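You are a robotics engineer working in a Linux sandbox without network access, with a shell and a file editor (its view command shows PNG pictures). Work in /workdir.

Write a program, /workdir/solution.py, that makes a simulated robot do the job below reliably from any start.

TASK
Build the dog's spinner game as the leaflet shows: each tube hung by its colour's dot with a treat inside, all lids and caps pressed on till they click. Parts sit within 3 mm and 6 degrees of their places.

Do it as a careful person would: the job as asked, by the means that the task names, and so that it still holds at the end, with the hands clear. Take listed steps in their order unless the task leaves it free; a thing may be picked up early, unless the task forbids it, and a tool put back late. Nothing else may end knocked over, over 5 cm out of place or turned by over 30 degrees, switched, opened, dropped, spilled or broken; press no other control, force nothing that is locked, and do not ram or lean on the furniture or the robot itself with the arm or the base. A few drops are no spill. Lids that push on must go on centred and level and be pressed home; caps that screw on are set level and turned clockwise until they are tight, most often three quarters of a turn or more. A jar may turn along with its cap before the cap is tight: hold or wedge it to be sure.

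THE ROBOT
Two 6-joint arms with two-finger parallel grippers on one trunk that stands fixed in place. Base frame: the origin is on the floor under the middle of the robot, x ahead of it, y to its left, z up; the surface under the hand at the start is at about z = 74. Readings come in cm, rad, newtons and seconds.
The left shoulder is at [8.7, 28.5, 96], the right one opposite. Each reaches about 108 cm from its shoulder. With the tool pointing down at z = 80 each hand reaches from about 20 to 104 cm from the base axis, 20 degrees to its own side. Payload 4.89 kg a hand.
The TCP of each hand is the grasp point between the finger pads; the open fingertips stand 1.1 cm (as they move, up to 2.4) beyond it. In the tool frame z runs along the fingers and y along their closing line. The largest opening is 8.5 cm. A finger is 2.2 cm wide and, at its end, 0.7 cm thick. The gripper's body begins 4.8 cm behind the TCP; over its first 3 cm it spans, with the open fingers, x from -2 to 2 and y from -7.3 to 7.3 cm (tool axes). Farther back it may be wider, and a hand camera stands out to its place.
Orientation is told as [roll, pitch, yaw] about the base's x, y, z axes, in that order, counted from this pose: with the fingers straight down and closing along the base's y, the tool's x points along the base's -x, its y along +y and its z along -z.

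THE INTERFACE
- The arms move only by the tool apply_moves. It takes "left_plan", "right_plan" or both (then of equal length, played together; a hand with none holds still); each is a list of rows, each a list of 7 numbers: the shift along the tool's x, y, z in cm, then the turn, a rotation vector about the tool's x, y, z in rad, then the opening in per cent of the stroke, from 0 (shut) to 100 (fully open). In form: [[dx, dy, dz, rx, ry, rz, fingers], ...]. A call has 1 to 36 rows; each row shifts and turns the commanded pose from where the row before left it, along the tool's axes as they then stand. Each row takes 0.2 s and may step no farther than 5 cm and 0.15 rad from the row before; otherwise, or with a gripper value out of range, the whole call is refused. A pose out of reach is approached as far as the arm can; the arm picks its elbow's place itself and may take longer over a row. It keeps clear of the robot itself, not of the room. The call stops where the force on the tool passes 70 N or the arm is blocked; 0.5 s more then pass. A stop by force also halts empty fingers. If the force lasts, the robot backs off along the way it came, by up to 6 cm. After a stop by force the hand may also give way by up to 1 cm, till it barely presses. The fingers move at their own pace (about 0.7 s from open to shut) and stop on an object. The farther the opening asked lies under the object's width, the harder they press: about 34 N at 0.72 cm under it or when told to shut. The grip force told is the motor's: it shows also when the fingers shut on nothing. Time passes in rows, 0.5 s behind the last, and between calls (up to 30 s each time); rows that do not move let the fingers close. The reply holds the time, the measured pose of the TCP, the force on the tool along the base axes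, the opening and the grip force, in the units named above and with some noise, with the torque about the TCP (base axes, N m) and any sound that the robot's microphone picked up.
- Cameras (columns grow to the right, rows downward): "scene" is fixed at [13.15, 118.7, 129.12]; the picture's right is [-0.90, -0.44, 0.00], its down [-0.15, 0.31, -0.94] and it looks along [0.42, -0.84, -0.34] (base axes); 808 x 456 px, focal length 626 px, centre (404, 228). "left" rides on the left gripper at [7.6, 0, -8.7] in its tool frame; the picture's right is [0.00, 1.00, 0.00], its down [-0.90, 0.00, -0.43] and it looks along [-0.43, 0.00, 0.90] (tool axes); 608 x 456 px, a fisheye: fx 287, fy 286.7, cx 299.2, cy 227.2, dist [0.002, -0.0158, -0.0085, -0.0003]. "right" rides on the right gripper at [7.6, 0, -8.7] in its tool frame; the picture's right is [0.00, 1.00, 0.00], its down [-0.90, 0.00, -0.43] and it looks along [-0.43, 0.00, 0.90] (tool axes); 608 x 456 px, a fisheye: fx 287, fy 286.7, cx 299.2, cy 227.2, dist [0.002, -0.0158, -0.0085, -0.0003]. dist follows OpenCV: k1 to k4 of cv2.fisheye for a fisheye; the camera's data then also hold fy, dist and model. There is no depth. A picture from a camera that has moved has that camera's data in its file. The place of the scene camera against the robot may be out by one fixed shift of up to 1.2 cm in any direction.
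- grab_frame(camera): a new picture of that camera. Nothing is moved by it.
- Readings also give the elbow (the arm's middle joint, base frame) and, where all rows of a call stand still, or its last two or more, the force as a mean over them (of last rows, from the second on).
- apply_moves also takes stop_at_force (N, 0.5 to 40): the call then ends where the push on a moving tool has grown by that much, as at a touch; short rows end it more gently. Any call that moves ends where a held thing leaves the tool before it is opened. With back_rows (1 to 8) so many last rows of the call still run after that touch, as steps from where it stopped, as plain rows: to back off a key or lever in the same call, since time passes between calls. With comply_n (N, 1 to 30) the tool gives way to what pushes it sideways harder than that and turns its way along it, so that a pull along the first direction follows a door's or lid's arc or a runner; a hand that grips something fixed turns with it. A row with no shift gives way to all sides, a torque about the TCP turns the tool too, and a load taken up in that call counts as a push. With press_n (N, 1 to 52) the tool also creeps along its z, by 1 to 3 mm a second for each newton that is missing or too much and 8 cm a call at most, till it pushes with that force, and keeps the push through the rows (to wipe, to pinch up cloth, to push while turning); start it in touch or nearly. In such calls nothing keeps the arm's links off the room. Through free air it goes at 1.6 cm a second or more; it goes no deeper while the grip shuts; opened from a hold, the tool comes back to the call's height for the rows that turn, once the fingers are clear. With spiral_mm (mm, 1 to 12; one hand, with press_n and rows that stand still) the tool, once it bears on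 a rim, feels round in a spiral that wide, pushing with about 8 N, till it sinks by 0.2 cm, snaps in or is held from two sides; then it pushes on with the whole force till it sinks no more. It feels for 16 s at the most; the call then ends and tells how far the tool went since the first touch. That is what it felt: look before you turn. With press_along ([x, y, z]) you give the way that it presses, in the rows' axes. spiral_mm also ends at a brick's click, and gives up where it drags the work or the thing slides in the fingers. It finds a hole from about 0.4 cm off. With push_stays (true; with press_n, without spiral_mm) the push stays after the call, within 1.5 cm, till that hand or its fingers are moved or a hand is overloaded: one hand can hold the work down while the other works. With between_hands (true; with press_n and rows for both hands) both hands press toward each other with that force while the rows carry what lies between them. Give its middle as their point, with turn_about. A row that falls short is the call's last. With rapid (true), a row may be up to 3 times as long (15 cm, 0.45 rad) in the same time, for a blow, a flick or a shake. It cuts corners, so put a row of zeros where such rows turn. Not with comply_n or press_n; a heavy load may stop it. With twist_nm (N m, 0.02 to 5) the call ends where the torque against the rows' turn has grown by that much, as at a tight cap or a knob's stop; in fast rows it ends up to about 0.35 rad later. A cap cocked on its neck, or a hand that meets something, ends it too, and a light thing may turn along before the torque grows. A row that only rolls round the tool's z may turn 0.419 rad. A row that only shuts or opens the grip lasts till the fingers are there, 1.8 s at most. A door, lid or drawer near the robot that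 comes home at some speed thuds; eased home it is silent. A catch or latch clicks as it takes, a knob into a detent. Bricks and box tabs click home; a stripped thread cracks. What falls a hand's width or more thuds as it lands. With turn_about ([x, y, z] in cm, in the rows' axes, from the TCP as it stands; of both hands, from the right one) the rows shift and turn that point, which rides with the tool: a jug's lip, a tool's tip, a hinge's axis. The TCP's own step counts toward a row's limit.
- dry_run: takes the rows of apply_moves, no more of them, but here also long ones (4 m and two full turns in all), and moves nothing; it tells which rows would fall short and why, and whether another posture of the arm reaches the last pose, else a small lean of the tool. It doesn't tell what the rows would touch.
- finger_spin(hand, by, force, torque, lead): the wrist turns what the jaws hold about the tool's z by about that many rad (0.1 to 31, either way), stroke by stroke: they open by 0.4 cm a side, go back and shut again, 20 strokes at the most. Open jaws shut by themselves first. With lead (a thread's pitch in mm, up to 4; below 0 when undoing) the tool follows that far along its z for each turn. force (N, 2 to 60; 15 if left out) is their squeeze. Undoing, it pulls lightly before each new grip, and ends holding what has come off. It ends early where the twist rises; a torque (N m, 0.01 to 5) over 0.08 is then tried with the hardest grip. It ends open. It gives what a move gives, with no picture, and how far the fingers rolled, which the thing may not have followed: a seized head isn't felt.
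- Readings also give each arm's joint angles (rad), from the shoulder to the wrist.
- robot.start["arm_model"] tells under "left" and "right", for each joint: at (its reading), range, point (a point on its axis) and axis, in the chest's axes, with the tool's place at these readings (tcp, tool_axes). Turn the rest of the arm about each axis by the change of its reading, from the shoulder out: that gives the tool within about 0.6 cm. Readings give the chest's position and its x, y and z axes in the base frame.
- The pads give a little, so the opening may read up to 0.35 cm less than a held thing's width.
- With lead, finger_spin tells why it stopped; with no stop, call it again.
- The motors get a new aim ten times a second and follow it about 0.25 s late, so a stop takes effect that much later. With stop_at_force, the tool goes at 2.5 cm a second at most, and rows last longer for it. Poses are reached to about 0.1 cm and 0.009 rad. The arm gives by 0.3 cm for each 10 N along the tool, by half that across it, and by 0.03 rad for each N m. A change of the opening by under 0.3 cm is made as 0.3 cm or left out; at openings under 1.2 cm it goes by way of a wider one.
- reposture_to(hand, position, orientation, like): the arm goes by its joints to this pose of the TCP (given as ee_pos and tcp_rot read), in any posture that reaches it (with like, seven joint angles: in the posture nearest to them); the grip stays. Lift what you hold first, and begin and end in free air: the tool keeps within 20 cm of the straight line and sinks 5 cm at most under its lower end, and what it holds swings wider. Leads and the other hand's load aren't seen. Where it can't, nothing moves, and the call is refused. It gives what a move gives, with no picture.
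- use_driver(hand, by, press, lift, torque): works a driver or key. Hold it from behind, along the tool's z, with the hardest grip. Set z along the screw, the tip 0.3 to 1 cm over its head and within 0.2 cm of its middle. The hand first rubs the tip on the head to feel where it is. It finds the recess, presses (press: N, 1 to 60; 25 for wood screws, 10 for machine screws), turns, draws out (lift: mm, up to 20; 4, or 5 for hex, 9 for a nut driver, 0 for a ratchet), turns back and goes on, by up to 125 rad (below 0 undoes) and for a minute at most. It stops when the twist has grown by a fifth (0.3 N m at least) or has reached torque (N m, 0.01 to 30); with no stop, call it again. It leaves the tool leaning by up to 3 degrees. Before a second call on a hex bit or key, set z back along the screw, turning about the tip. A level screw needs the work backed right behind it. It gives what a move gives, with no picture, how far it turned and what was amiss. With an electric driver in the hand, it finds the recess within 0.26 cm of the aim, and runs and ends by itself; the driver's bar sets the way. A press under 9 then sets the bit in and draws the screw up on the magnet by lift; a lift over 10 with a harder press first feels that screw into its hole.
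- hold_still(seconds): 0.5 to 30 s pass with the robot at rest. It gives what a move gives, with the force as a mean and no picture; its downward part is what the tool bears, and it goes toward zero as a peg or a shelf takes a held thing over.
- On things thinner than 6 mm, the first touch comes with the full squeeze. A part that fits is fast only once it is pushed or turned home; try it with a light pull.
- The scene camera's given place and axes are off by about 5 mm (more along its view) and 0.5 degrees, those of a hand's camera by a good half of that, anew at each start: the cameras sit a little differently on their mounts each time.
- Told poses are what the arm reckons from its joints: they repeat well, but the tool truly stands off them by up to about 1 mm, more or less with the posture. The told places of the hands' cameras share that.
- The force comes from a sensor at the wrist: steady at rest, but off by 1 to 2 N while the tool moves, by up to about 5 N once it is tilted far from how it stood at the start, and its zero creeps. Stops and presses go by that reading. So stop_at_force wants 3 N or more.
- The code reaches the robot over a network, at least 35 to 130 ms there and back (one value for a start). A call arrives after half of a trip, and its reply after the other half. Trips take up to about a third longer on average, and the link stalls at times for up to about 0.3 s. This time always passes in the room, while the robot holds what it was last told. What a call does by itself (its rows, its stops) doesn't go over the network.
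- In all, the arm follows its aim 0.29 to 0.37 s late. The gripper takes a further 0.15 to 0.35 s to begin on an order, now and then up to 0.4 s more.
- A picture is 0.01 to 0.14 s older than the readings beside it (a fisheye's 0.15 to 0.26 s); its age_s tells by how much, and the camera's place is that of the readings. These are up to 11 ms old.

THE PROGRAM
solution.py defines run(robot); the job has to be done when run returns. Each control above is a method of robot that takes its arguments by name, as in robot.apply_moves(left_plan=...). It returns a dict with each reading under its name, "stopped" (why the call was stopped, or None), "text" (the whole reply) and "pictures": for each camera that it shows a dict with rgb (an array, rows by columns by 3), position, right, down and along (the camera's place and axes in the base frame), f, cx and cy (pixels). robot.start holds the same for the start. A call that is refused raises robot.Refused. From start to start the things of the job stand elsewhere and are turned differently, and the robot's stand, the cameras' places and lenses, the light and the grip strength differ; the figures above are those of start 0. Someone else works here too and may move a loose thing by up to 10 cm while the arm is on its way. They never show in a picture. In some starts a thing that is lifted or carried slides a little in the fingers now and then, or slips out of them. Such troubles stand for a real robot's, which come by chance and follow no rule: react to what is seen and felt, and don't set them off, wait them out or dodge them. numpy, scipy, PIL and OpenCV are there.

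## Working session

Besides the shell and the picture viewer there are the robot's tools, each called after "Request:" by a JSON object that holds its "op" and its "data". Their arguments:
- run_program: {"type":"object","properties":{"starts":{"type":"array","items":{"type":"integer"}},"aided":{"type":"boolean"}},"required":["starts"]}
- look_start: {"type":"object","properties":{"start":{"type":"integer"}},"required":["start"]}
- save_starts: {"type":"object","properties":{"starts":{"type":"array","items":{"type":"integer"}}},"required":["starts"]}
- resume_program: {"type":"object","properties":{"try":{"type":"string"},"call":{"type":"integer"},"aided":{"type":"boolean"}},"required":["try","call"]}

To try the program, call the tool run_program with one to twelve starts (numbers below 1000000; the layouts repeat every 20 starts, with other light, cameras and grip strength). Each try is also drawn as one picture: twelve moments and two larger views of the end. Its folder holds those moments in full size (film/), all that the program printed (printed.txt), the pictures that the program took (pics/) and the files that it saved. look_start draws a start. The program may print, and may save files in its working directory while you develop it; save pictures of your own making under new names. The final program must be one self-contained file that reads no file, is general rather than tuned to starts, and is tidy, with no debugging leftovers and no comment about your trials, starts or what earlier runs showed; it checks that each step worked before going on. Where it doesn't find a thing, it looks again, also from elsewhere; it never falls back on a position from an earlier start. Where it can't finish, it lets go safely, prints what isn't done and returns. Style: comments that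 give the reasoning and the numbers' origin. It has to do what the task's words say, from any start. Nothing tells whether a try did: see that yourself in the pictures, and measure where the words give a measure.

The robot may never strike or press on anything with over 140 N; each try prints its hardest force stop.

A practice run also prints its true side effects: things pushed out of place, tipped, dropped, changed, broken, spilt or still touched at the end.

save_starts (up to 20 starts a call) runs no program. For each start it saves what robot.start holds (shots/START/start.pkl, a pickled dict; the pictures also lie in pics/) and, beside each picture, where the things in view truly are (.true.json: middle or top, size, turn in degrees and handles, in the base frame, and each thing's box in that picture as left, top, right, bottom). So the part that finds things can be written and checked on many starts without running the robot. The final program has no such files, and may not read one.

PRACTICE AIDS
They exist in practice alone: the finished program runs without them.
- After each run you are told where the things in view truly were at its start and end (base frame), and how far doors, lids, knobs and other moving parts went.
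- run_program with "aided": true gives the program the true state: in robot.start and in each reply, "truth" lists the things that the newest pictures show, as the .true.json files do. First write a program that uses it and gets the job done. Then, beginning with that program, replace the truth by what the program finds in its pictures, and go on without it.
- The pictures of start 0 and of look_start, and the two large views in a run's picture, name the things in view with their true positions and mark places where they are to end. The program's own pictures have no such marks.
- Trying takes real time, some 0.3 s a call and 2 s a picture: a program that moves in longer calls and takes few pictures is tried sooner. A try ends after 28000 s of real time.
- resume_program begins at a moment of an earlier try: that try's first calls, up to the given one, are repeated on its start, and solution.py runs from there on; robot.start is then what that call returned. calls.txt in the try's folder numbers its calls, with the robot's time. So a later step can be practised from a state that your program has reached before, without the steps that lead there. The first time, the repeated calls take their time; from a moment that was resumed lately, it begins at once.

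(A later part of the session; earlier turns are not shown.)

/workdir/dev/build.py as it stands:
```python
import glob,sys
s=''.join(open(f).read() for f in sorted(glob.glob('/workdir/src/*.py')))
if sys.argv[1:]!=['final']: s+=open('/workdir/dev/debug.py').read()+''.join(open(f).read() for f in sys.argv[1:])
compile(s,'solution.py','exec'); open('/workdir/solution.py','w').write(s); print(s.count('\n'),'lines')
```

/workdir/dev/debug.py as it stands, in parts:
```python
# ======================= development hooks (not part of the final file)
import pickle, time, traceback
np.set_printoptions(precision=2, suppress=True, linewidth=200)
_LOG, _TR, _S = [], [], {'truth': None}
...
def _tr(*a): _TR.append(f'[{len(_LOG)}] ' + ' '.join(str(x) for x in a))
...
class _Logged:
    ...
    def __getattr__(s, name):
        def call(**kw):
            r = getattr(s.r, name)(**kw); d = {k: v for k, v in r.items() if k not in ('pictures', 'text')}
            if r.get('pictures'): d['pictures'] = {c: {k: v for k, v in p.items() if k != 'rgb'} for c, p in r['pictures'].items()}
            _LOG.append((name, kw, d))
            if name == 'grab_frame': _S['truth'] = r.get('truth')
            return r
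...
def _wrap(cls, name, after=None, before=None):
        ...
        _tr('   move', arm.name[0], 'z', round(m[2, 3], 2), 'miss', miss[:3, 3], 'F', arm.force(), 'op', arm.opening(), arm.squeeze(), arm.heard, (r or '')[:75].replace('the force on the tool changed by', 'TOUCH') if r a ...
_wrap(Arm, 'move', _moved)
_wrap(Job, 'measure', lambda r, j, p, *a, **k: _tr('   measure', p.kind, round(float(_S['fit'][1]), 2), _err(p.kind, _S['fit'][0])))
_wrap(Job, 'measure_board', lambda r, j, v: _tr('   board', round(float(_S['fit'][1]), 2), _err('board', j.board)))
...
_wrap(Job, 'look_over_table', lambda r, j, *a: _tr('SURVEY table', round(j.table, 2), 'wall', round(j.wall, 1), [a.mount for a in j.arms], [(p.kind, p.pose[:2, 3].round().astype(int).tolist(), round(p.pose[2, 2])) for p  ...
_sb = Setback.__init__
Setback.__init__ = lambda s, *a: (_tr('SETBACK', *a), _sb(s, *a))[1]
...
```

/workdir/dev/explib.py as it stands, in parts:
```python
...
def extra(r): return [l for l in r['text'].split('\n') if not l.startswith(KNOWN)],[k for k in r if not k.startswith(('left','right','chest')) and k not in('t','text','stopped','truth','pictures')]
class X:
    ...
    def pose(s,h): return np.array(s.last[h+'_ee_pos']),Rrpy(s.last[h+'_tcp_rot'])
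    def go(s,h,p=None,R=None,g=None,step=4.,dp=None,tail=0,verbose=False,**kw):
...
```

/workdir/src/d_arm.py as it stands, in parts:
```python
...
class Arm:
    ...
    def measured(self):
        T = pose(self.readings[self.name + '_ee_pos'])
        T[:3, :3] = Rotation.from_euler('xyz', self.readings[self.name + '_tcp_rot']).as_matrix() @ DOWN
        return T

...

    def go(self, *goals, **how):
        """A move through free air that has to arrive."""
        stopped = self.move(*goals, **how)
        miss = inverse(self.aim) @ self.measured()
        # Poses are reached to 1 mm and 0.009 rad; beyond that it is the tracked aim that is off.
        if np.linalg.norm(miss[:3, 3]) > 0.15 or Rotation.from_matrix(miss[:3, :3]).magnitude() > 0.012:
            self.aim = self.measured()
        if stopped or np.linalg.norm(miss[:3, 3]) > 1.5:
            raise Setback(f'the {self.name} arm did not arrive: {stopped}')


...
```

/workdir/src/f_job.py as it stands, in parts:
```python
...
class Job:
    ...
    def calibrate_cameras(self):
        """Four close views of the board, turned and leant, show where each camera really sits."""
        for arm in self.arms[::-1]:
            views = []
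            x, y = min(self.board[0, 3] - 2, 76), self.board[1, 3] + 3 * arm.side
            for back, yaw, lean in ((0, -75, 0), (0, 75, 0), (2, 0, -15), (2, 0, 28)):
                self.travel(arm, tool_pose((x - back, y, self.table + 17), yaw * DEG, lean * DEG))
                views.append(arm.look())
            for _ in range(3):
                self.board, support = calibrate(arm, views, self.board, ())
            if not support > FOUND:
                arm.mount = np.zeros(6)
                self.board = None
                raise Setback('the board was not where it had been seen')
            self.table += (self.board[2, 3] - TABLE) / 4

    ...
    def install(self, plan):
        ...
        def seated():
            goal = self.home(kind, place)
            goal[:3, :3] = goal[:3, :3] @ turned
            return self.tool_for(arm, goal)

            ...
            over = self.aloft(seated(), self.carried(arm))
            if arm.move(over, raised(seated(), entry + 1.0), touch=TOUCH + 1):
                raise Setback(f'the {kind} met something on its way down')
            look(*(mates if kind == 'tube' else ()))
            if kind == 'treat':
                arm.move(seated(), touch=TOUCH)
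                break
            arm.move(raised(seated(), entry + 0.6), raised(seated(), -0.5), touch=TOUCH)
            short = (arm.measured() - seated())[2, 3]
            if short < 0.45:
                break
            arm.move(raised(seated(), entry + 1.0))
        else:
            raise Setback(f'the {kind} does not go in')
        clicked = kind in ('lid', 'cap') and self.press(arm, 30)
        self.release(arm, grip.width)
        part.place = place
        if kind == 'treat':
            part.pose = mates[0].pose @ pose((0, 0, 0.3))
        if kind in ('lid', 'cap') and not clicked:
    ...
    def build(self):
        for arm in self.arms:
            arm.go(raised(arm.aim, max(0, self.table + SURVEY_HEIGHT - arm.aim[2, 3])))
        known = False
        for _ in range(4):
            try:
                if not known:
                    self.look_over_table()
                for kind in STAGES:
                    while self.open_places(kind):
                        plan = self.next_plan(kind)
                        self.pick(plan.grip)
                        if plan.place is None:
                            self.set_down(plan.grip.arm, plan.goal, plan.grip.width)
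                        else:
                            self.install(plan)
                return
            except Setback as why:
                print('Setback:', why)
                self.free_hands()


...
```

View /workdir/v/m.png

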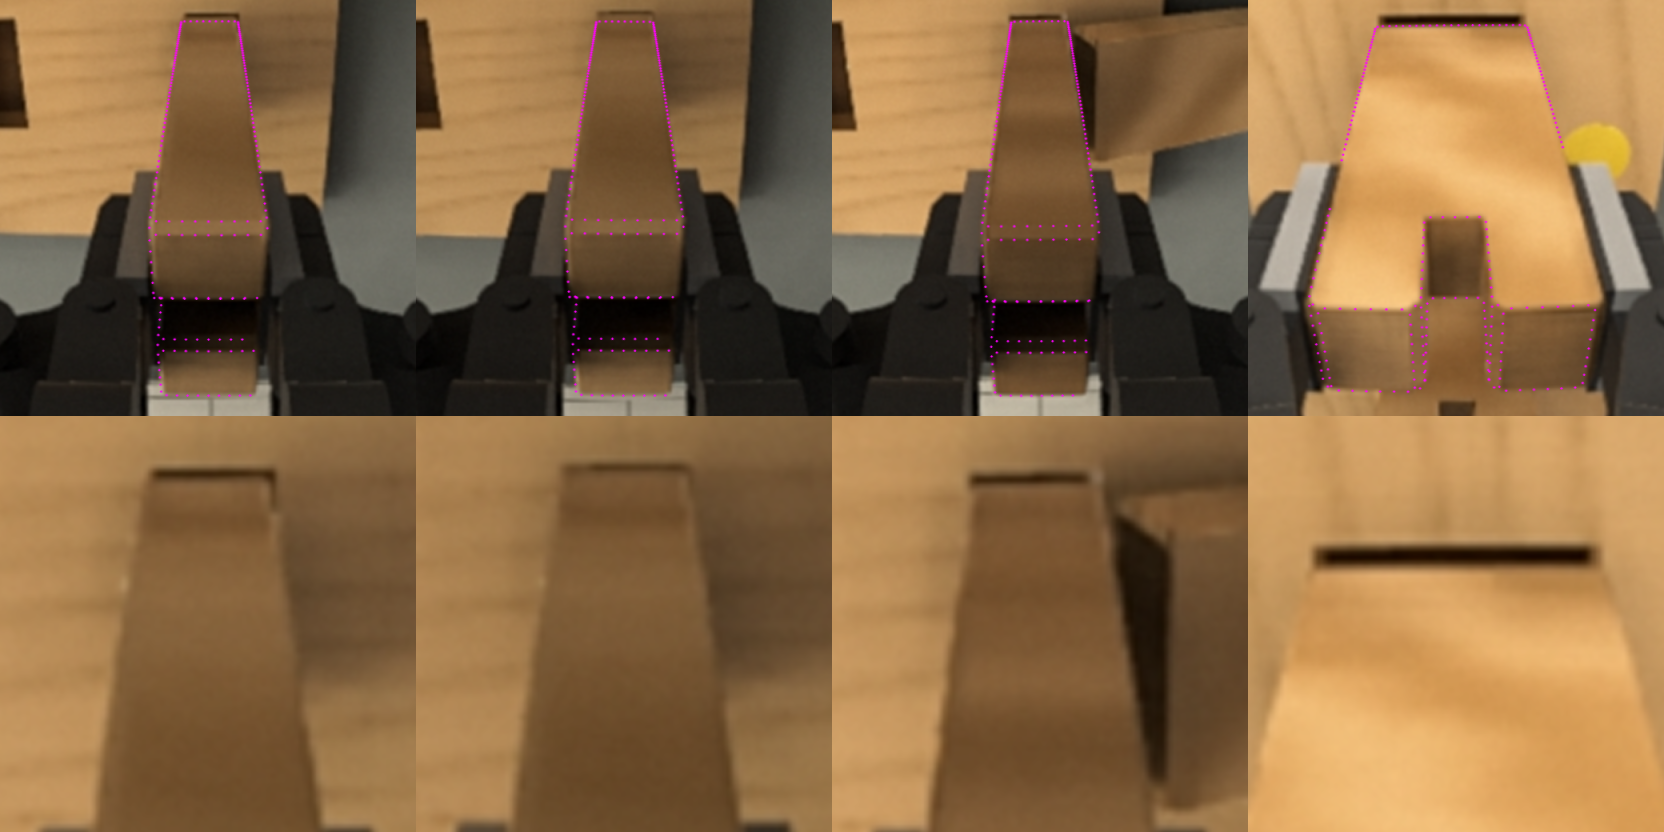

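```bash
cd /workdir && cat dev/explib.py > solution.py && cat >> solution.py <<'EOF'
def tr(r):
    return ' '.join(f"{t['name'][:3]}{t['centre']}{t['tilt']}/{t['yaw']:.0f}".replace(' ','') for t in r.get('truth') or [] if t['name']=='spinner board' or t['name']=='forked post' and t['centre'][2]>80)
def run(robot):
    x=X(robot); x.grip['right']=0; x.last=robot.hold_still(seconds=0.5); p,R=x.pose('right'); robot.grab_frame(camera='right')
    p=p+[0.12,0.08,0]
    for d in ([-0.25,0],[0,0.2],[0.25,-0.2],[0,-0.15],[0.3,0.25]):
        x.go('right',p+[*d,0],R,tail=2); r=x.go('right',p+[*d,-3.2],R,stop_at_force=4,tail=2); z=r['right_ee_pos'][2]; t=r['t']; a=tr(r)
        if z>85.5:
            r=x.last=robot.apply_moves(right_plan=[[0]*7]*2,press_n=10,spiral_mm=4)
        print(d,z,a,'->',r['right_ee_pos'],round(r['t']-t),r['right_ft_force'],tr(r),[l[:260] for l in extra(r)[0]])
        x.go('right',dp=[0,0,3],tail=2)
EOF
```

```text
(no output)
```

Request:
{"op": "resume_program", "data": {"try": "010_start21", "call": 56, "aided": true}}

```text
start 21: the program ran to its end; ended at 156 s after 22 calls; force stops 0; side effects: wj post2 is still touched; picture: runs/022_start21/film.png
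truly, at the start (base frame, cm): spinner board middle [70.2, -5.1, 75.3], turned -91.0 degrees; forked post middle [86.3, -42.2, 79.6], turned -162.0 degrees; forked post middle [51.6, -38.1, 79.6], turned -134.0 degrees; forked post middle [80.8, -23.0, 79.6], turned 10.0 degrees; forked post middle [67.6, -50.2, 79.6], turned 43.0 degrees; red tube middle [63.8, -30.6, 78.6], turned -93.0 degrees; treat ball middle [50.5, -24.3, 75.1], turned -176.0 degrees; yellow tube middle [71.3, -28.2, 78.6], turned -112.0 degrees; treat ball middle [85.0, -26.7, 75.1], turned -74.0 degrees; blue tube middle [56.2, -29.0, 78.6], turned -93.0 degrees; treat ball middle [56.4, -21.8, 75.1], turned -125.0 degrees; post cap middle [84.2, 7.7, 74.8], turned -27.0 degrees; post cap middle [72.2, 25.6, 74.8], turned -117.0 degrees; post cap middle [64.1, 16.2, 74.8], turned -83.0 degrees; post cap middle [51.3, 17.2, 74.8], turned -140.0 degrees; tube lid middle [51.7, 25.6, 74.7], turned 127.0 degrees
truly, at the end (base frame, cm): spinner board middle [70.2, -5.1, 75.3], turned -91.0 degrees; forked post middle [86.3, -42.2, 79.6], turned -162.0 degrees; forked post middle [70.4, 6.7, 83.6], turned -91.0 degrees; forked post middle [80.8, -23.0, 79.6], turned 10.0 degrees; forked post middle [67.6, -50.2, 79.6], turned 43.0 degrees; red tube middle [63.8, -30.6, 78.6], turned -93.0 degrees; treat ball middle [50.5, -24.3, 75.1], turned -176.0 degrees; yellow tube middle [71.3, -28.2, 78.6], turned -112.0 degrees; treat ball middle [85.0, -26.7, 75.1], turned -74.0 degrees; blue tube middle [56.2, -29.0, 78.6], turned -93.0 degrees; treat ball middle [56.4, -21.8, 75.1], turned -125.0 degrees; post cap middle [84.2, 7.7, 74.8], turned -27.0 degrees; post cap middle [72.2, 25.6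, 74.8], turned -117.0 degrees; post cap middle [64.1, 16.2, 74.8], turned -83.0 degrees; post cap middle [51.3, 17.2, 74.8], turned -140.0 degrees; tube lid middle [51.7, 25.6, 74.7], turned 127.0 degrees
got"]
[0, 0.2] 86.25 spi[70.2,-5.1,75.3]0/-91 for[70.2,6.8,82.2]1/-91 -> [70.46, 6.73, 84.7] 4 [0.0, 1.3, 0.3] spi[70.2,-5.1,75.3]0/-91 for[70.4,6.7,80.6]1/-91 ['the right tool went since the first touch: [0.11, -0.07, -1.55]', 'stopped in row 2 (right hand): it sank and bears again, or is held from two sides; the commanded pose is now the measured one']
126.7 [70.46  6.72 87.7 ] F [0.1, 0.7, -1.3] op 1.8 32.3 
128.1 [70.61  6.49 87.45] F [0.0, 0.5, -0.9] op 1.8 32.1 
129.6 [70.56  6.55 86.19] F [-0.4, 0.7, 0.5] op 1.8 32.1 ["stopped in row 1 (right hand): the force on the tool changed by as much as was asked; the commanded pose now lies on the row's line, as far along as the tool got"]
[0.25, -0.2] 86.19 spi[70.2,-5.1,75.3]0/-91 for[70.5,6.5,82.1]1/-91 -> [70.52, 6.59, 84.74] 5 [-0.2, 0.6, 0.8] spi[70.2,-5.1,75.3]0/-91 for[70.4,6.6,80.6]1/-91 ['the right tool went since the first touch: [-0.08, 0.06, -1.5]', 'stopped in row 2 (right hand): it sank and bears again, or is held from two sides; the commanded pose is now the measured one']
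136.1 [70.51  6.6  87.7 ] F [0.3, 0.6, -1.3] op 1.8 32.0 
137.5 [70.35  6.44 87.46] F [0.4, 0.7, -0.6] op 1.8 31.3 
139.0 [70.35  6.45 86.27] F [-0.2, 0.6, 1.5] op 1.8 31.9 ["stopped in row 1 (right hand): the force on the tool changed by as much as was asked; the commanded pose now lies on the row's line, as far along as the tool got"]
[0, -0.15] 86.27 spi[70.2,-5.1,75.3]0/-91 for[70.2,6.4,82.2]1/-91 -> [70.44, 6.68, 84.68] 6 [0.3, 0.5, 0.2] spi[70.2,-5.1,75.3]0/-91 for[70.3,6.7,80.6]0/-91 ['the right tool went since the first touch: [0.11, 0.22, -1.61]', 'stopped in row 2 (right hand): it sank and bears again, or is held from two sides; the commanded pose is now the measured one']
146.3 [70.43  6.68 87.69] F [0.1, 0.8, -1.1] op 1.8 31.7 
147.7 [70.63  6.86 87.42] F [-0.2, 0.7, -1.0] op 1.8 31.5 
149.2 [70.65  6.85 86.22] F [-0.4, -0.1, 1.3] op 1.8 31.7 ["stopped in row 1 (right hand): the force on the tool changed by as much as was asked; the commanded pose now lies on the row's line, as far along as the tool got"]
[0.3, 0.25] 86.22 spi[70.2,-5.1,75.3]0/-91 for[70.5,6.8,82.1]1/-91 -> [70.49, 6.73, 84.68] 5 [-0.1, 0.6, 1.2] spi[70.2,-5.1,75.3]0/-91 for[70.4,6.7,80.6]1/-91 ['the right tool went since the first touch: [-0.13, -0.12, -1.53]', 'stopped in row 2 (right hand): it sank and bears again, or is held from two sides; the commanded pose is now the measured one']
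155.5 [70.52  6.76 87.69] F [0.9, 0.5, -0.8] op 1.8 32.0
```

```bash
cd /workdir && python3 - <<'EOF'
import re
p='src/d_arm.py'; s=open(p).read()
s=s.replace('''    def go(self, *goals, **how):''','''    def feel_in(self):
        """Feels round in a spiral, pressing straight down, until the load sinks into its seat."""
        still = [0.0] * 6 + [100 * self.asked / STROKE]
        self.readings = self.robot.apply_moves(**{self.name + '_plan': [still] * 2}, press_n=10, spiral_mm=5,
                                               press_along=(-self.aim[2, :3]).round(6).tolist())
        self.heard = str(self.readings.get('heard') or '')
        self.aim = self.measured()

    def go(self, *goals, **how):''')
open(p,'w').write(s)
p='src/f_job.py'; s=open(p).read()
s=s.replace('''            short = (arm.measured() - seated())[2, 3]
            if short < 0.45:
                break
''','''            if (arm.measured() - seated())[2, 3] > 0.45 and kind in ('post', 'cap'):
                arm.feel_in()
            if (arm.measured() - seated())[2, 3] < 0.45:
                break
''')
s=s.replace("for _ in range(4):\n            try:","for _ in range(3):\n            try:")
open(p,'w').write(s)
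p='dev/debug.py'; s=open(p).read()
s=s.replace("_wrap(Arm, 'move', _moved)","_wrap(Arm, 'move', _moved)\n_wrap(Arm, 'feel_in', lambda r, a: _tr('   SPIRAL', a.aim[:3, 3], a.heard, re.findall(r'first touch: (.*)', _S['text']), (a.readings['stopped'] or '')[30:90]))")
s=s.replace("import pickle, time, traceback","import pickle, re, time, traceback")
s=s.replace("            _LOG.append((name, kw, d))","            _LOG.append((name, kw, d)); _S['text'] = r.get('text')")
s=s.replace("_sb = Setback","_wrap(Job, 'calibrate_cameras', lambda r, j: pickle.dump({a.name: (a.mount, a.cast) for a in j.arms}, open('mounts.pkl', 'wb')))\n_sb = Setback")
open(p,'w').write(s)
EOF
python3 dev/build.py
```

```text
1428 lines
```

Request:
{"op": "run_program", "data": {"starts": [22,24,25,26,27,28,29,30,31,32,33,34], "aided": true}}

```text
start 22: the program ran to its end; ended at 613 s after 319 calls; force stops 0; side effects: none; picture: runs/023_start22/film.png
truly, at the start (base frame, cm): spinner board middle [63.2, 5.6, 75.3], turned -93.0 degrees; forked post middle [75.3, -31.5, 79.6], turned 24.0 degrees; forked post middle [65.4, -29.8, 79.6], turned 106.0 degrees; forked post middle [46.3, -27.5, 79.6], turned 106.0 degrees; forked post middle [64.7, -42.3, 79.6], turned -144.0 degrees; red tube middle [64.7, -21.5, 78.6], turned -115.0 degrees; treat ball middle [44.6, 9.5, 75.1], turned -126.0 degrees; yellow tube middle [76.6, 0.2, 78.6], turned -136.0 degrees; treat ball middle [52.5, 33.0, 75.1], turned -165.0 degrees; blue tube middle [56.1, -25.8, 78.6], turned -117.0 degrees; treat ball middle [48.8, 17.2, 75.1], turned 137.0 degrees; post cap middle [75.3, 22.1, 74.8], turned -101.0 degrees; post cap middle [72.7, 30.8, 74.8], turned -24.0 degrees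; post cap middle [51.6, 25.6, 74.8], turned 87.0 degrees; post cap middle [60.3, 30.4, 74.8], turned -37.0 degrees; tube lid middle [44.6, 38.3, 74.7], turned -97.0 degrees
truly, at the end (base frame, cm): spinner board middle [63.2, 5.6, 75.3], turned -93.0 degrees; forked post middle [62.7, -6.0, 80.6], turned 87.0 degrees; forked post middle [63.7, 17.3, 80.6], turned 88.0 degrees; forked post middle [63.4, 9.5, 80.6], turned 88.0 degrees; forked post middle [63.0, 1.7, 80.6], turned -92.0 degrees; red tube middle [63.7, 13.4, 83.0], turned -92.0 degrees; yellow tube middle [47.8, 38.2, 76.3], turned -39.0 degrees; blue tube middle [62.8, -2.2, 83.0], turned -93.0 degrees; post cap middle [62.7, -6.0, 86.0], turned -93.0 degrees; post cap middle [63.7, 17.3, 86.0], turned 87.0 degrees; post cap middle [63.0, 1.7, 86.0], turned 87.0 degrees; post cap middle [63.4, 9.5, 86.0], turned 87.0 degrees; tube lid middle [63.1, -2.2, 87.3], turned 12.0 degrees; tube lid middle [63.3, 13.4, 87.3], turned 92.0 degrees; tube lid middle [45.1, 34.9, 76.4], turned -38.0 degrees; purple button base middle [53.6, -48.7, 75.0], turned -90.0 degrees
Done.

start 24: the program ran to its end; ended at 674 s after 329 calls; force stops 0; side effects: none; picture: runs/023_start24/film.png
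truly, at the start (base frame, cm): spinner board middle [61.2, 9.9, 75.3], turned -91.0 degrees; forked post middle [49.5, -32.4, 79.6], turned -53.0 degrees; forked post middle [41.8, -38.6, 79.6], turned -109.0 degrees; forked post middle [68.4, -25.5, 79.6], turned -53.0 degrees; forked post middle [56.9, -33.9, 79.6], turned -141.0 degrees; red tube middle [55.5, -15.5, 78.6], turned 8.0 degrees; treat ball middle [49.3, 15.5, 75.1], turned -97.0 degrees; yellow tube middle [70.2, -12.8, 78.6], turned -121.0 degrees; treat ball middle [38.6, 7.1, 75.1], turned 66.0 degrees; blue tube middle [45.8, -15.2, 78.6], turned 48.0 degrees; treat ball middle [38.6, -2.8, 75.1], turned 9.0 degrees; post cap middle [67.4, 31.7, 74.8], turned -87.0 degrees; post cap middle [64.1, 37.5, 74.8], turned 102.0 degrees; post cap middle [50.6, 33.4, 74.8], turned 74.0 degrees; post cap middle [57.0, 35.7, 74.8], turned 19.0 degrees; tube lid middle [43.3, 38.0, 74.7], turned -176.0 degrees
truly, at the end (base frame, cm): spinner board middle [61.1, 9.8, 75.3], turned -91.0 degrees; forked post middle [61.0, -1.9, 80.6], turned -91.0 degrees; forked post middle [61.3, 21.5, 80.6], turned -91.0 degrees; forked post middle [61.2, 13.7, 80.6], turned -91.0 degrees; forked post middle [61.1, 5.9, 80.6], turned -91.0 degrees; red tube middle [61.3, 17.7, 83.0], turned 89.0 degrees; yellow tube middle [60.9, 9.7, 83.0], turned -91.0 degrees; blue tube middle [61.1, 2.0, 83.0], turned 90.0 degrees; post cap middle [61.0, -1.9, 86.0], turned 89.0 degrees; post cap middle [61.1, 5.9, 86.0], turned -91.0 degrees; post cap middle [61.3, 21.5, 86.0], turned 89.0 degrees; post cap middle [61.2, 13.7, 86.0], turned 89.0 degrees; tube lid middle [61.2, 17.7, 87.3], turned -87.0 degrees; tube lid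 middle [61.0, 2.0, 87.3], turned 134.0 degrees; tube lid middle [61.4, 9.7, 87.3], turned 73.0 degrees; yellow button base middle [47.8, -52.3, 75.0], turned -90.0 degrees
Done.

start 25: the program ran to its end; ended at 413 s after 234 calls; force stops 0; side effects: none; picture: runs/023_start25/film.png
truly, at the start (base frame, cm): spinner board middle [68.6, -2.5, 75.3], turned -89.0 degrees; forked post middle [47.5, -3.7, 79.6], turned -79.0 degrees; forked post middle [72.0, -33.1, 79.6], turned -56.0 degrees; forked post middle [59.4, -34.3, 79.6], turned 169.0 degrees; forked post middle [59.3, -28.4, 79.6], turned -96.0 degrees; red tube middle [69.6, -25.0, 78.6], turned -74.0 degrees; treat ball middle [76.6, 16.7, 75.1], turned 142.0 degrees; yellow tube middle [80.4, -25.8, 78.6], turned -141.0 degrees; treat ball middle [53.8, 24.4, 75.1], turned 177.0 degrees; blue tube middle [54.5, -19.5, 78.6], turned 63.0 degrees; treat ball middle [78.7, -1.5, 75.1], turned 158.0 degrees; post cap middle [85.1, 16.9, 74.8], turned 173.0 degrees; post cap middle [80.1, 24.1, 74.8], turned 94.0 degrees; post cap middle [56.4, 11.7, 74.8], turned -87.0 degrees; post cap middle [61.9, 25.9, 74.8], turned -101.0 degrees; tube lid middle [56.2, 32.2, 74.7], turned -82.0 degrees
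truly, at the end (base frame, cm): spinner board middle [68.5, -2.7, 75.3], turned -89.0 degrees; forked post middle [68.3, 9.0, 80.6], turned -89.0 degrees; forked post middle [68.5, 1.2, 80.6], turned -89.0 degrees; forked post middle [68.5, -6.6, 80.6], turned 91.0 degrees; forked post middle [68.6, -14.4, 80.6], turned -89.0 degrees; red tube middle [68.4, 5.2, 83.0], turned -90.0 degrees; treat ball middle [76.6, 16.7, 75.1], turned 142.0 degrees; yellow tube middle [68.5, -2.6, 83.0], turned 90.0 degrees; treat ball middle [53.8, 24.4, 75.1], turned 177.0 degrees; blue tube middle [68.5, -10.6, 83.0], turned -89.0 degrees; treat ball middle [78.7, -1.5, 75.1], turned 158.0 degrees; post cap middle [85.1, 16.9, 74.8], turned 173.0 degrees; post cap middle [80.1, 24.1, 74.8], turned 94.0 degrees; post cap middle [56.4, 11.7, 74.8], turned -87.0 degrees; post cap middle [61.9, 25.9, 74.8], turned -101.0 degrees; tube lid middle [56.2, 32.2, 74.7], turned -82.0 degrees
Setback: the tube does not go in
Setback: no tube is seen where it can be taken
Setback: no tube is seen where it can be taken
Not done: 1 tubes, 3 treats, 3 lids, 4 caps

start 26: the program ran to its end; ended at 418 s after 239 calls; force stops 0; side effects: none; picture: runs/023_start26/film.png
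truly, at the start (base frame, cm): spinner board middle [70.0, -0.2, 75.3], turned -90.0 degrees; forked post middle [54.4, -41.2, 79.6], turned -165.0 degrees; forked post middle [82.1, -36.8, 79.6], turned -17.0 degrees; forked post middle [81.8, -45.2, 79.6], turned 63.0 degrees; forked post middle [61.7, -37.8, 79.6], turned -2.0 degrees; red tube middle [64.9, -27.6, 78.6], turned -61.0 degrees; treat ball middle [53.1, 22.9, 75.1], turned -156.0 degrees; yellow tube middle [75.1, -27.2, 78.6], turned -126.0 degrees; treat ball middle [51.9, 13.0, 75.1], turned -4.0 degrees; blue tube middle [50.4, -25.0, 78.6], turned -131.0 degrees; treat ball middle [58.8, -9.6, 75.1], turned 38.0 degrees; post cap middle [81.3, 22.3, 74.8], turned 154.0 degrees; post cap middle [71.3, 28.0, 74.8], turned 178.0 degrees; post cap middle [70.3, 20.6, 74.8], turned -64.0 degrees; post cap middle [59.8, 26.5, 74.8], turned -119.0 degrees; tube lid middle [51.5, 33.7, 74.7], turned 29.0 degrees
truly, at the end (base frame, cm): spinner board middle [70.0, -0.2, 75.3], turned -90.0 degrees; forked post middle [70.0, -4.1, 80.6], turned -90.0 degrees; forked post middle [70.0, 11.5, 80.6], turned -90.0 degrees; forked post middle [70.0, 3.6, 80.6], turned 90.0 degrees; forked post middle [70.0, -12.0, 80.6], turned -91.0 degrees; red tube middle [70.1, 7.7, 83.0], turned -90.0 degrees; yellow tube middle [70.1, -0.2, 83.0], turned -90.0 degrees; blue tube middle [70.0, -8.1, 83.0], turned -90.0 degrees; post cap middle [81.3, 22.3, 74.8], turned 154.0 degrees; post cap middle [71.3, 28.0, 74.8], turned 178.0 degrees; post cap middle [70.3, 20.6, 74.8], turned -64.0 degrees; post cap middle [59.8, 26.5, 74.8], turned -119.0 degrees; tube lid middle [51.5, 33.7, 74.7], turned 29.0 degrees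; tube lid middle [65.9, 35.4, 74.7], turned 106.0 degrees; tube lid middle [83.0, 33.2, 74.7], turned -42.0 degrees; purple button base middle [58.6, -53.7, 75.0], turned -90.0 degrees
Setback: the treat is not in the fingers
Setback: no treat is seen where it can be taken
Setback: no treat is seen where it can be taken
Not done: 1 treats, 3 lids, 4 caps

start 27: the program ran to its end; ended at 446 s after 260 calls; force stops 0; side effects: none; picture: runs/023_start27/film.png
truly, at the start (base frame, cm): spinner board middle [68.9, 5.0, 75.3], turned -88.0 degrees; forked post middle [72.9, -33.4, 79.6], turned -64.0 degrees; forked post middle [80.2, -12.8, 79.6], turned -53.0 degrees; forked post middle [55.5, -12.7, 79.6], turned 125.0 degrees; forked post middle [58.2, -33.2, 79.6], turned -49.0 degrees; red tube middle [67.6, -16.5, 78.6], turned 156.0 degrees; treat ball middle [63.8, -27.9, 75.1], turned -15.0 degrees; yellow tube middle [78.0, -24.0, 78.6], turned -174.0 degrees; treat ball middle [53.7, 32.9, 75.1], turned -149.0 degrees; blue tube middle [51.9, -18.9, 78.6], turned 171.0 degrees; treat ball middle [48.9, -5.5, 75.1], turned 106.0 degrees; post cap middle [82.3, 18.8, 74.8], turned 53.0 degrees; post cap middle [79.2, 31.8, 74.8], turned -69.0 degrees; post cap middle [54.8, 21.0, 74.8], turned -80.0 degrees; post cap middle [71.1, 27.5, 74.8], turned -107.0 degrees; tube lid middle [58.3, 44.1, 74.7], turned 95.0 degrees
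truly, at the end (base frame, cm): spinner board middle [68.9, 5.0, 75.3], turned -88.0 degrees; forked post middle [68.8, 8.9, 80.6], turned -88.0 degrees; forked post middle [69.1, 1.2, 80.6], turned -88.0 degrees; forked post middle [68.5, 16.7, 80.6], turned 92.0 degrees; forked post middle [69.3, -6.6, 80.6], turned -88.0 degrees; red tube middle [68.7, 12.9, 83.0], turned 91.0 degrees; yellow tube middle [69.0, 5.1, 83.0], turned 92.0 degrees; blue tube middle [69.2, -2.6, 83.0], turned 92.0 degrees; post cap middle [82.3, 18.8, 74.8], turned 53.0 degrees; post cap middle [79.2, 31.8, 74.8], turned -69.0 degrees; post cap middle [54.8, 21.0, 74.8], turned -80.0 degrees; post cap middle [71.1, 27.5, 74.8], turned -107.0 degrees; tube lid middle [58.3, 44.1, 74.7], turned 95.0 degrees; tube lid middle [70.7, 37.1, 74.7], turned -107.0 degrees; tube lid middle [82.2, 41.2, 74.7], turned 25.0 degrees; purple button base middle [58.6, -48.7, 75.0], turned -90.0 degrees
Setback: the treat is not in the fingers
Setback: the treat is not in the fingers
Setback: no treat is seen where it can be taken
Not done: 1 treats, 3 lids, 4 caps

start 28: the program ran to its end; ended at 390 s after 215 calls; force stops 0; side effects: none; picture: runs/023_start28/film.png
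truly, at the start (base frame, cm): spinner board middle [70.0, -10.2, 75.3], turned -90.0 degrees; forked post middle [54.6, -47.5, 79.6], turned 13.0 degrees; forked post middle [66.3, -55.0, 79.6], turned -163.0 degrees; forked post middle [60.6, -54.7, 79.6], turned 11.0 degrees; forked post middle [72.3, -51.1, 79.6], turned -49.0 degrees; red tube middle [65.3, -35.4, 78.6], turned 54.0 degrees; treat ball middle [59.3, -18.2, 75.1], turned 77.0 degrees; yellow tube middle [81.5, -44.8, 78.6], turned -27.0 degrees; treat ball middle [80.7, -31.3, 75.1], turned 92.0 degrees; blue tube middle [51.2, -31.3, 78.6], turned 93.0 degrees; treat ball middle [59.7, 1.3, 75.1], turned -92.0 degrees; post cap middle [82.8, -2.1, 74.8], turned 132.0 degrees; post cap middle [77.6, 14.1, 74.8], turned 20.0 degrees; post cap middle [63.2, 11.6, 74.8], turned -85.0 degrees; post cap middle [69.9, 17.4, 74.8], turned -64.0 degrees; tube lid middle [54.9, 19.5, 74.7], turned -94.0 degrees
truly, at the end (base frame, cm): spinner board middle [69.9, -10.6, 75.3], turned -90.0 degrees; forked post middle [69.9, -6.7, 80.6], turned 90.0 degrees; forked post middle [69.9, -22.3, 80.6], turned -90.0 degrees; forked post middle [69.9, -14.5, 80.6], turned 90.0 degrees; forked post middle [69.9, 1.0, 80.6], turned -90.0 degrees; red tube middle [70.0, -2.9, 83.0], turned 90.0 degrees; treat ball middle [59.3, -18.2, 75.1], turned 77.0 degrees; yellow tube middle [81.5, -44.8, 78.6], turned -27.0 degrees; treat ball middle [80.7, -31.3, 75.1], turned 92.0 degrees; blue tube middle [70.0, -18.5, 83.0], turned -89.0 degrees; treat ball middle [59.7, 1.3, 75.1], turned -92.0 degrees; post cap middle [82.8, -2.1, 74.8], turned 132.0 degrees; post cap middle [77.6, 14.1, 74.8], turned 20.0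 degrees; post cap middle [63.2, 11.6, 74.8], turned -85.0 degrees; post cap middle [69.9, 17.4, 74.8], turned -64.0 degrees; tube lid middle [54.9, 19.5, 74.7], turned -94.0 degrees
Setback: the tube does not go in
Setback: no tube is seen where it can be taken
Setback: no tube is seen where it can be taken
Not done: 2 tubes, 3 treats, 3 lids, 4 caps

start 29: the program ran to its end; ended at 402 s after 228 calls; force stops 0; side effects: none; picture: runs/023_start29/film.png
truly, at the start (base frame, cm): spinner board middle [59.5, -7.7, 75.3], turned -90.0 degrees; forked post middle [58.9, -39.4, 79.6], turned -25.0 degrees; forked post middle [75.0, -24.7, 79.6], turned 110.0 degrees; forked post middle [54.6, -46.8, 79.6], turned 55.0 degrees; forked post middle [47.7, -37.8, 79.6], turned -169.0 degrees; red tube middle [55.6, -31.2, 78.6], turned 123.0 degrees; treat ball middle [40.1, -10.5, 75.1], turned -108.0 degrees; yellow tube middle [64.9, -32.0, 78.6], turned 2.0 degrees; treat ball middle [46.3, -32.3, 75.1], turned -81.0 degrees; blue tube middle [44.0, -25.0, 78.6], turned -88.0 degrees; treat ball middle [39.8, 3.8, 75.1], turned -121.0 degrees; post cap middle [73.4, 5.6, 74.8], turned -165.0 degrees; post cap middle [61.9, 13.4, 74.8], turned -27.0 degrees; post cap middle [56.5, 15.6, 74.8], turned 6.0 degrees; post cap middle [63.4, 21.0, 74.8], turned -120.0 degrees; tube lid middle [48.4, 25.4, 74.7], turned -5.0 degrees
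truly, at the end (base frame, cm): spinner board middle [59.5, -7.7, 75.3], turned -90.0 degrees; forked post middle [59.5, -11.6, 80.6], turned -90.0 degrees; forked post middle [59.5, 4.0, 80.6], turned 90.0 degrees; forked post middle [59.5, -3.8, 80.6], turned 90.0 degrees; forked post middle [59.5, -19.4, 80.6], turned -90.0 degrees; red tube middle [59.5, 0.1, 83.0], turned -90.0 degrees; treat ball middle [40.1, -10.5, 75.1], turned -108.0 degrees; yellow tube middle [59.4, -7.7, 85.2], turned 77.0 degrees; treat ball middle [46.3, -32.3, 75.1], turned -81.0 degrees; blue tube middle [59.5, -15.5, 83.0], turned 91.0 degrees; treat ball middle [39.8, 3.8, 75.1], turned -121.0 degrees; post cap middle [73.4, 5.6, 74.8], turned -165.0 degrees; post cap middle [61.9, 13.4, 74.8], turned -27.0 degrees; post cap middle [56.5, 15.6, 74.8], turned 6.0 degrees; post cap middle [63.4, 21.0, 74.8], turned -120.0 degrees; tube lid middle [48.4, 25.4, 74.7], turned -5.0 degrees
Setback: the tube does not go in
Setback: no tube is seen where it can be taken
Setback: no tube is seen where it can be taken
Not done: 1 tubes, 3 treats, 3 lids, 4 caps

start 30: the program ran to its end; ended at 688 s after 338 calls; force stops 0; side effects: none; picture: runs/023_start30/film.png
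truly, at the start (base frame, cm): spinner board middle [74.1, 0.4, 75.3], turned -88.0 degrees; forked post middle [69.4, -32.4, 79.6], turned 71.0 degrees; forked post middle [74.5, -45.1, 79.6], turned -74.0 degrees; forked post middle [83.0, -32.6, 79.6], turned -164.0 degrees; forked post middle [55.1, -31.4, 79.6], turned 61.0 degrees; red tube middle [75.2, -25.0, 78.6], turned 174.0 degrees; treat ball middle [85.6, -1.0, 75.1], turned 43.0 degrees; yellow tube middle [87.6, -24.6, 78.6], turned -97.0 degrees; treat ball middle [56.9, 9.5, 75.1], turned 10.0 degrees; blue tube middle [57.8, -23.3, 78.6], turned 73.0 degrees; treat ball middle [76.0, -38.7, 75.1], turned 89.0 degrees; post cap middle [88.5, 19.5, 74.8], turned 42.0 degrees; post cap middle [87.8, 27.9, 74.8], turned 133.0 degrees; post cap middle [73.0, 25.9, 74.8], turned -130.0 degrees; post cap middle [56.6, 17.6, 74.8], turned -137.0 degrees; tube lid middle [61.5, 36.7, 74.7], turned 141.0 degrees
truly, at the end (base frame, cm): spinner board middle [74.1, 0.3, 75.3], turned -88.0 degrees; forked post middle [73.9, 4.2, 80.6], turned 92.0 degrees; forked post middle [73.6, 12.1, 80.6], turned -88.0 degrees; forked post middle [74.5, -11.4, 80.6], turned -88.0 degrees; forked post middle [74.3, -3.6, 80.6], turned 93.0 degrees; red tube middle [73.8, 8.2, 83.0], turned 92.0 degrees; yellow tube middle [74.1, 0.3, 83.0], turned 92.0 degrees; treat ball middle [74.5, 0.0, 79.9], turned 13.0 degrees; blue tube middle [74.5, -7.5, 83.0], turned -88.0 degrees; post cap middle [74.3, -3.6, 86.1], turned -87.0 degrees; post cap middle [73.9, 4.2, 86.0], turned 92.0 degrees; post cap middle [73.6, 12.1, 86.0], turned 92.0 degrees; post cap middle [74.5, -11.4, 86.0], turned 92.0 degrees; tube lid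 middle [74.4, 0.3, 87.3], turned 53.0 degrees; tube lid middle [73.8, 8.2, 87.3], turned 168.0 degrees; tube lid middle [74.4, -7.5, 87.3], turned -172.0 degrees
Done.

start 31: the program ran to its end; ended at 817 s after 405 calls; force stops 0; side effects: wj post3 on the floor; wj red tube on the floor; wj tube lid1 on the floor; wj treat2 on the floor; wj treat3 on the floor; wj tube lid3 is still touched; picture: runs/023_start31/film.png
truly, at the start (base frame, cm): spinner board middle [63.5, 0.5, 75.3], turned -85.0 degrees; forked post middle [80.1, -32.3, 79.6], turned 64.0 degrees; forked post middle [69.8, -42.2, 79.6], turned -163.0 degrees; forked post middle [78.6, 8.8, 79.6], turned 76.0 degrees; forked post middle [59.2, -37.3, 79.6], turned -34.0 degrees; red tube middle [61.2, -24.6, 78.6], turned 77.0 degrees; treat ball middle [45.4, 3.9, 75.1], turned 162.0 degrees; yellow tube middle [72.0, -28.1, 78.6], turned -129.0 degrees; treat ball middle [51.0, 6.5, 75.1], turned -5.0 degrees; blue tube middle [45.1, -26.3, 78.6], turned 57.0 degrees; treat ball middle [52.3, -22.9, 75.1], turned 23.0 degrees; post cap middle [71.4, 20.6, 74.8], turned -97.0 degrees; post cap middle [79.9, 23.6, 74.8], turned -110.0 degrees; post cap middle [50.3, 19.0, 74.8], turned -93.0 degrees; post cap middle [54.8, 26.7, 74.8], turned 141.0 degrees; tube lid middle [45.4, 28.4, 74.7], turned 5.0 degrees
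truly, at the end (base frame, cm): spinner board middle [63.3, 0.3, 75.3], turned -86.0 degrees; forked post middle [63.0, 4.2, 80.6], turned 94.0 degrees; forked post middle [64.0, -11.3, 80.6], turned -86.0 degrees; forked post middle [38.0, 42.9, 0.9], turned -72.0 degrees; forked post middle [63.5, -3.5, 80.6], turned -86.0 degrees; red tube middle [110.0, 104.9, 2.1], turned 42.0 degrees; yellow tube middle [18.8, -8.8, 6.7], turned -101.0 degrees; blue tube middle [63.7, -7.4, 83.0], turned -87.0 degrees; post cap middle [64.0, -11.3, 86.0], turned 94.0 degrees; post cap middle [63.0, 4.2, 86.0], turned 94.0 degrees; post cap middle [62.6, 12.2, 77.4], turned 92.0 degrees; post cap middle [63.5, -3.5, 86.0], turned 95.0 degrees; tube lid middle [64.0, -7.4, 87.3], turned -133.0 degrees; tube lid middle [10.6, 4.5, 14.7], turned 55.0 degrees; purple button base middle [53.6, -53.7, 75.0], turned -90.0 degrees; yellow button base middle [52.8, -62.3, 75.0], turned -90.0 degrees
Done.

start 32: the program ran to its end; ended at 507 s after 271 calls; force stops 0; side effects: none; picture: runs/023_start32/film.png
truly, at the start (base frame, cm): spinner board middle [78.6, 7.2, 75.3], turned -87.0 degrees; forked post middle [68.7, -17.9, 79.6], turned -99.0 degrees; forked post middle [74.9, -34.4, 79.6], turned 171.0 degrees; forked post middle [60.9, -39.4, 79.6], turned -55.0 degrees; forked post middle [66.0, -28.6, 79.6], turned 179.0 degrees; red tube middle [77.2, -22.5, 78.6], turned -51.0 degrees; treat ball middle [59.2, 1.0, 75.1], turned 60.0 degrees; yellow tube middle [92.2, -16.4, 78.6], turned -170.0 degrees; treat ball middle [79.2, 38.0, 75.1], turned 20.0 degrees; blue tube middle [60.2, -18.2, 78.6], turned 60.0 degrees; treat ball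 middle [68.5, -12.4, 75.1], turned -78.0 degrees; post cap middle [92.1, 7.0, 74.8], turned 127.0 degrees; post cap middle [90.6, 21.3, 74.8], turned 166.0 degrees; post cap middle [64.3, 22.5, 74.8], turned 139.0 degrees; post cap middle [73.9, 32.1, 74.8], turned 161.0 degrees; tube lid middle [58.8, 37.0, 74.7], turned -100.0 degrees
truly, at the end (base frame, cm): spinner board middle [78.5, 7.2, 75.3], turned -87.0 degrees; forked post middle [77.9, 18.9, 80.6], turned -87.0 degrees; forked post middle [78.7, 3.3, 80.6], turned 93.0 degrees; forked post middle [78.3, 11.0, 80.6], turned -87.0 degrees; forked post middle [79.0, -4.5, 80.6], turned 93.0 degrees; red tube middle [78.2, 15.0, 83.0], turned 93.0 degrees; yellow tube middle [78.5, 7.1, 83.0], turned -88.0 degrees; blue tube middle [78.8, -0.5, 83.0], turned -87.0 degrees; post cap middle [92.1, 7.0, 74.8], turned 127.0 degrees; post cap middle [90.6, 21.3, 74.8], turned 166.0 degrees; post cap middle [64.3, 22.5, 74.8], turned 139.0 degrees; post cap middle [73.9, 32.1, 74.8], turned 161.0 degrees; tube lid middle [58.8, 37.0, 74.7], turned -100.0 degrees; tube lid middle [89.4, 32.8, 74.7], turned -80.0 degrees; tube lid middle [86.8, 40.6, 74.7], turned 92.0 degrees; short battery middle [61.0, -65.0, 75.7], turned -90.0 degrees
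Setback: the treat is not in the fingers
Setback: the treat is not in the fingers
Setback: no treat is seen where it can be taken
Not done: 1 treats, 3 lids, 4 caps

start 33: the program ran to its end; ended at 295 s after 153 calls; force stops 0; side effects: none; picture: runs/023_start33/film.png
truly, at the start (base frame, cm): spinner board middle [62.6, -5.7, 75.3], turned -92.0 degrees; forked post middle [46.6, -39.1, 79.6], turned 55.0 degrees; forked post middle [57.0, -42.3, 79.6], turned 170.0 degrees; forked post middle [78.1, -30.0, 79.6], turned 43.0 degrees; forked post middle [65.8, -51.0, 79.6], turned 106.0 degrees; red tube middle [59.8, -33.3, 78.6], turned -82.0 degrees; treat ball middle [42.5, 4.4, 75.1], turned 129.0 degrees; yellow tube middle [69.4, -28.2, 78.6], turned -38.0 degrees; treat ball middle [43.4, -12.6, 75.1], turned 85.0 degrees; blue tube middle [50.4, -27.1, 78.6], turned 164.0 degrees; treat ball middle [66.6, -37.9, 75.1], turned 73.0 degrees; post cap middle [65.5, 15.9, 74.8], turned -23.0 degrees; post cap middle [79.3, 14.4, 74.8], turned -117.0 degrees; post cap middle [49.6, 15.7, 74.8], turned -37.0 degrees; post cap middle [56.1, 17.9, 74.8], turned -92.0 degrees; tube lid middle [45.7, 30.1, 74.7], turned 31.0 degrees
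truly, at the end (base frame, cm): spinner board middle [62.7, -6.1, 75.3], turned -92.0 degrees; forked post middle [62.8, -2.2, 80.6], turned 88.0 degrees; forked post middle [53.8, -34.4, 74.9], turned 106.0 degrees; forked post middle [62.5, -10.0, 80.6], turned 88.0 degrees; forked post middle [63.1, 5.7, 80.6], turned 88.0 degrees; red tube middle [59.8, -33.3, 78.6], turned -82.0 degrees; treat ball middle [42.5, 4.4, 75.1], turned 129.0 degrees; yellow tube middle [69.4, -28.2, 78.6], turned -38.0 degrees; treat ball middle [43.4, -12.6, 75.1], turned 85.0 degrees; blue tube middle [50.4, -27.1, 78.6], turned 164.0 degrees; treat ball middle [66.6, -37.9, 75.1], turned 73.0 degrees; post cap middle [65.5, 15.9, 74.8], turned -23.0 degrees; post cap middle [79.3, 14.4, 74.8], turned -117.0 degrees; post cap middle [49.6, 15.7, 74.8], turned -37.0 degrees; post cap middle [56.1, 17.9, 74.8], turned -92.0 degrees; tube lid middle [45.7, 30.1, 74.7], turned 31.0 degrees
Setback: the right arm did not arrive: stopped in row 6 (right hand): the held thing left the tool; the commanded pose is now the measured one
Setback: no post is seen where it can be taken
Setback: the post is not where it was
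Not done: 1 posts, 3 tubes, 3 treats, 3 lids, 4 caps

start 34: the program ran to its end; ended at 465 s after 254 calls; force stops 0; side effects: wj treat1 broken; picture: runs/023_start34/film.png
truly, at the start (base frame, cm): spinner board middle [85.2, -0.2, 75.3], turned 100.0 degrees; forked post middle [66.0, -38.1, 79.6], turned -170.0 degrees; forked post middle [59.7, -41.9, 79.6], turned -28.0 degrees; forked post middle [83.6, -42.5, 79.6], turned -70.0 degrees; forked post middle [81.7, -36.3, 79.6], turned 50.0 degrees; red tube middle [82.5, -29.1, 78.6], turned 173.0 degrees; treat ball middle [75.3, -22.3, 75.1], turned -126.0 degrees; yellow tube middle [91.3, -29.3, 78.6], turned 80.0 degrees; treat ball middle [60.6, -28.7, 75.1], turned -45.0 degrees; blue tube middle [67.7, -25.6, 78.6], turned -54.0 degrees; treat ball middle [58.8, -35.5, 75.1], turned -58.0 degrees; post cap middle [78.9, 20.3, 74.8], turned -81.0 degrees; post cap middle [84.1, 27.6, 74.8], turned -28.0 degrees; post cap middle [69.0, 11.1, 74.8], turned -47.0 degrees; post cap middle [74.7, 25.6, 74.8], turned -111.0 degrees; tube lid middle [69.9, 36.2, 74.7], turned 54.0 degrees
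truly, at the end (base frame, cm): spinner board middle [85.1, -0.2, 75.3], turned 99.0 degrees; forked post middle [84.5, 3.6, 80.6], turned -81.0 degrees; forked post middle [83.2, 11.3, 80.6], turned -81.0 degrees; forked post middle [87.1, -11.8, 80.6], turned -81.0 degrees; forked post middle [85.8, -4.1, 80.6], turned 99.0 degrees; red tube middle [86.4, -8.0, 83.0], turned -81.0 degrees; treat ball middle [75.3, -22.3, 74.9], turned -126.0 degrees; yellow tube middle [85.2, -0.2, 83.0], turned 100.0 degrees; blue tube middle [83.9, 7.5, 83.0], turned -81.0 degrees; post cap middle [78.9, 20.3, 74.8], turned -81.0 degrees; post cap middle [84.1, 27.6, 74.8], turned -28.0 degrees; post cap middle [69.0, 11.1, 74.8], turned -47.0 degrees; post cap middle [74.7, 25.6, 74.8], turned -111.0 degrees; tube lid middle [69.9, 36.2, 74.7], turned 54.0 degrees; tube lid middle [78.3, 35.4, 74.7], turned 101.0 degrees; tube lid middle [92.9, 26.7, 74.7], turned 58.0 degrees
Setback: the treat is not in the fingers
Setback: the treat is not between the fingers
Setback: the treat is not between the fingers
Not done: 1 treats, 3 lids, 4 caps
```

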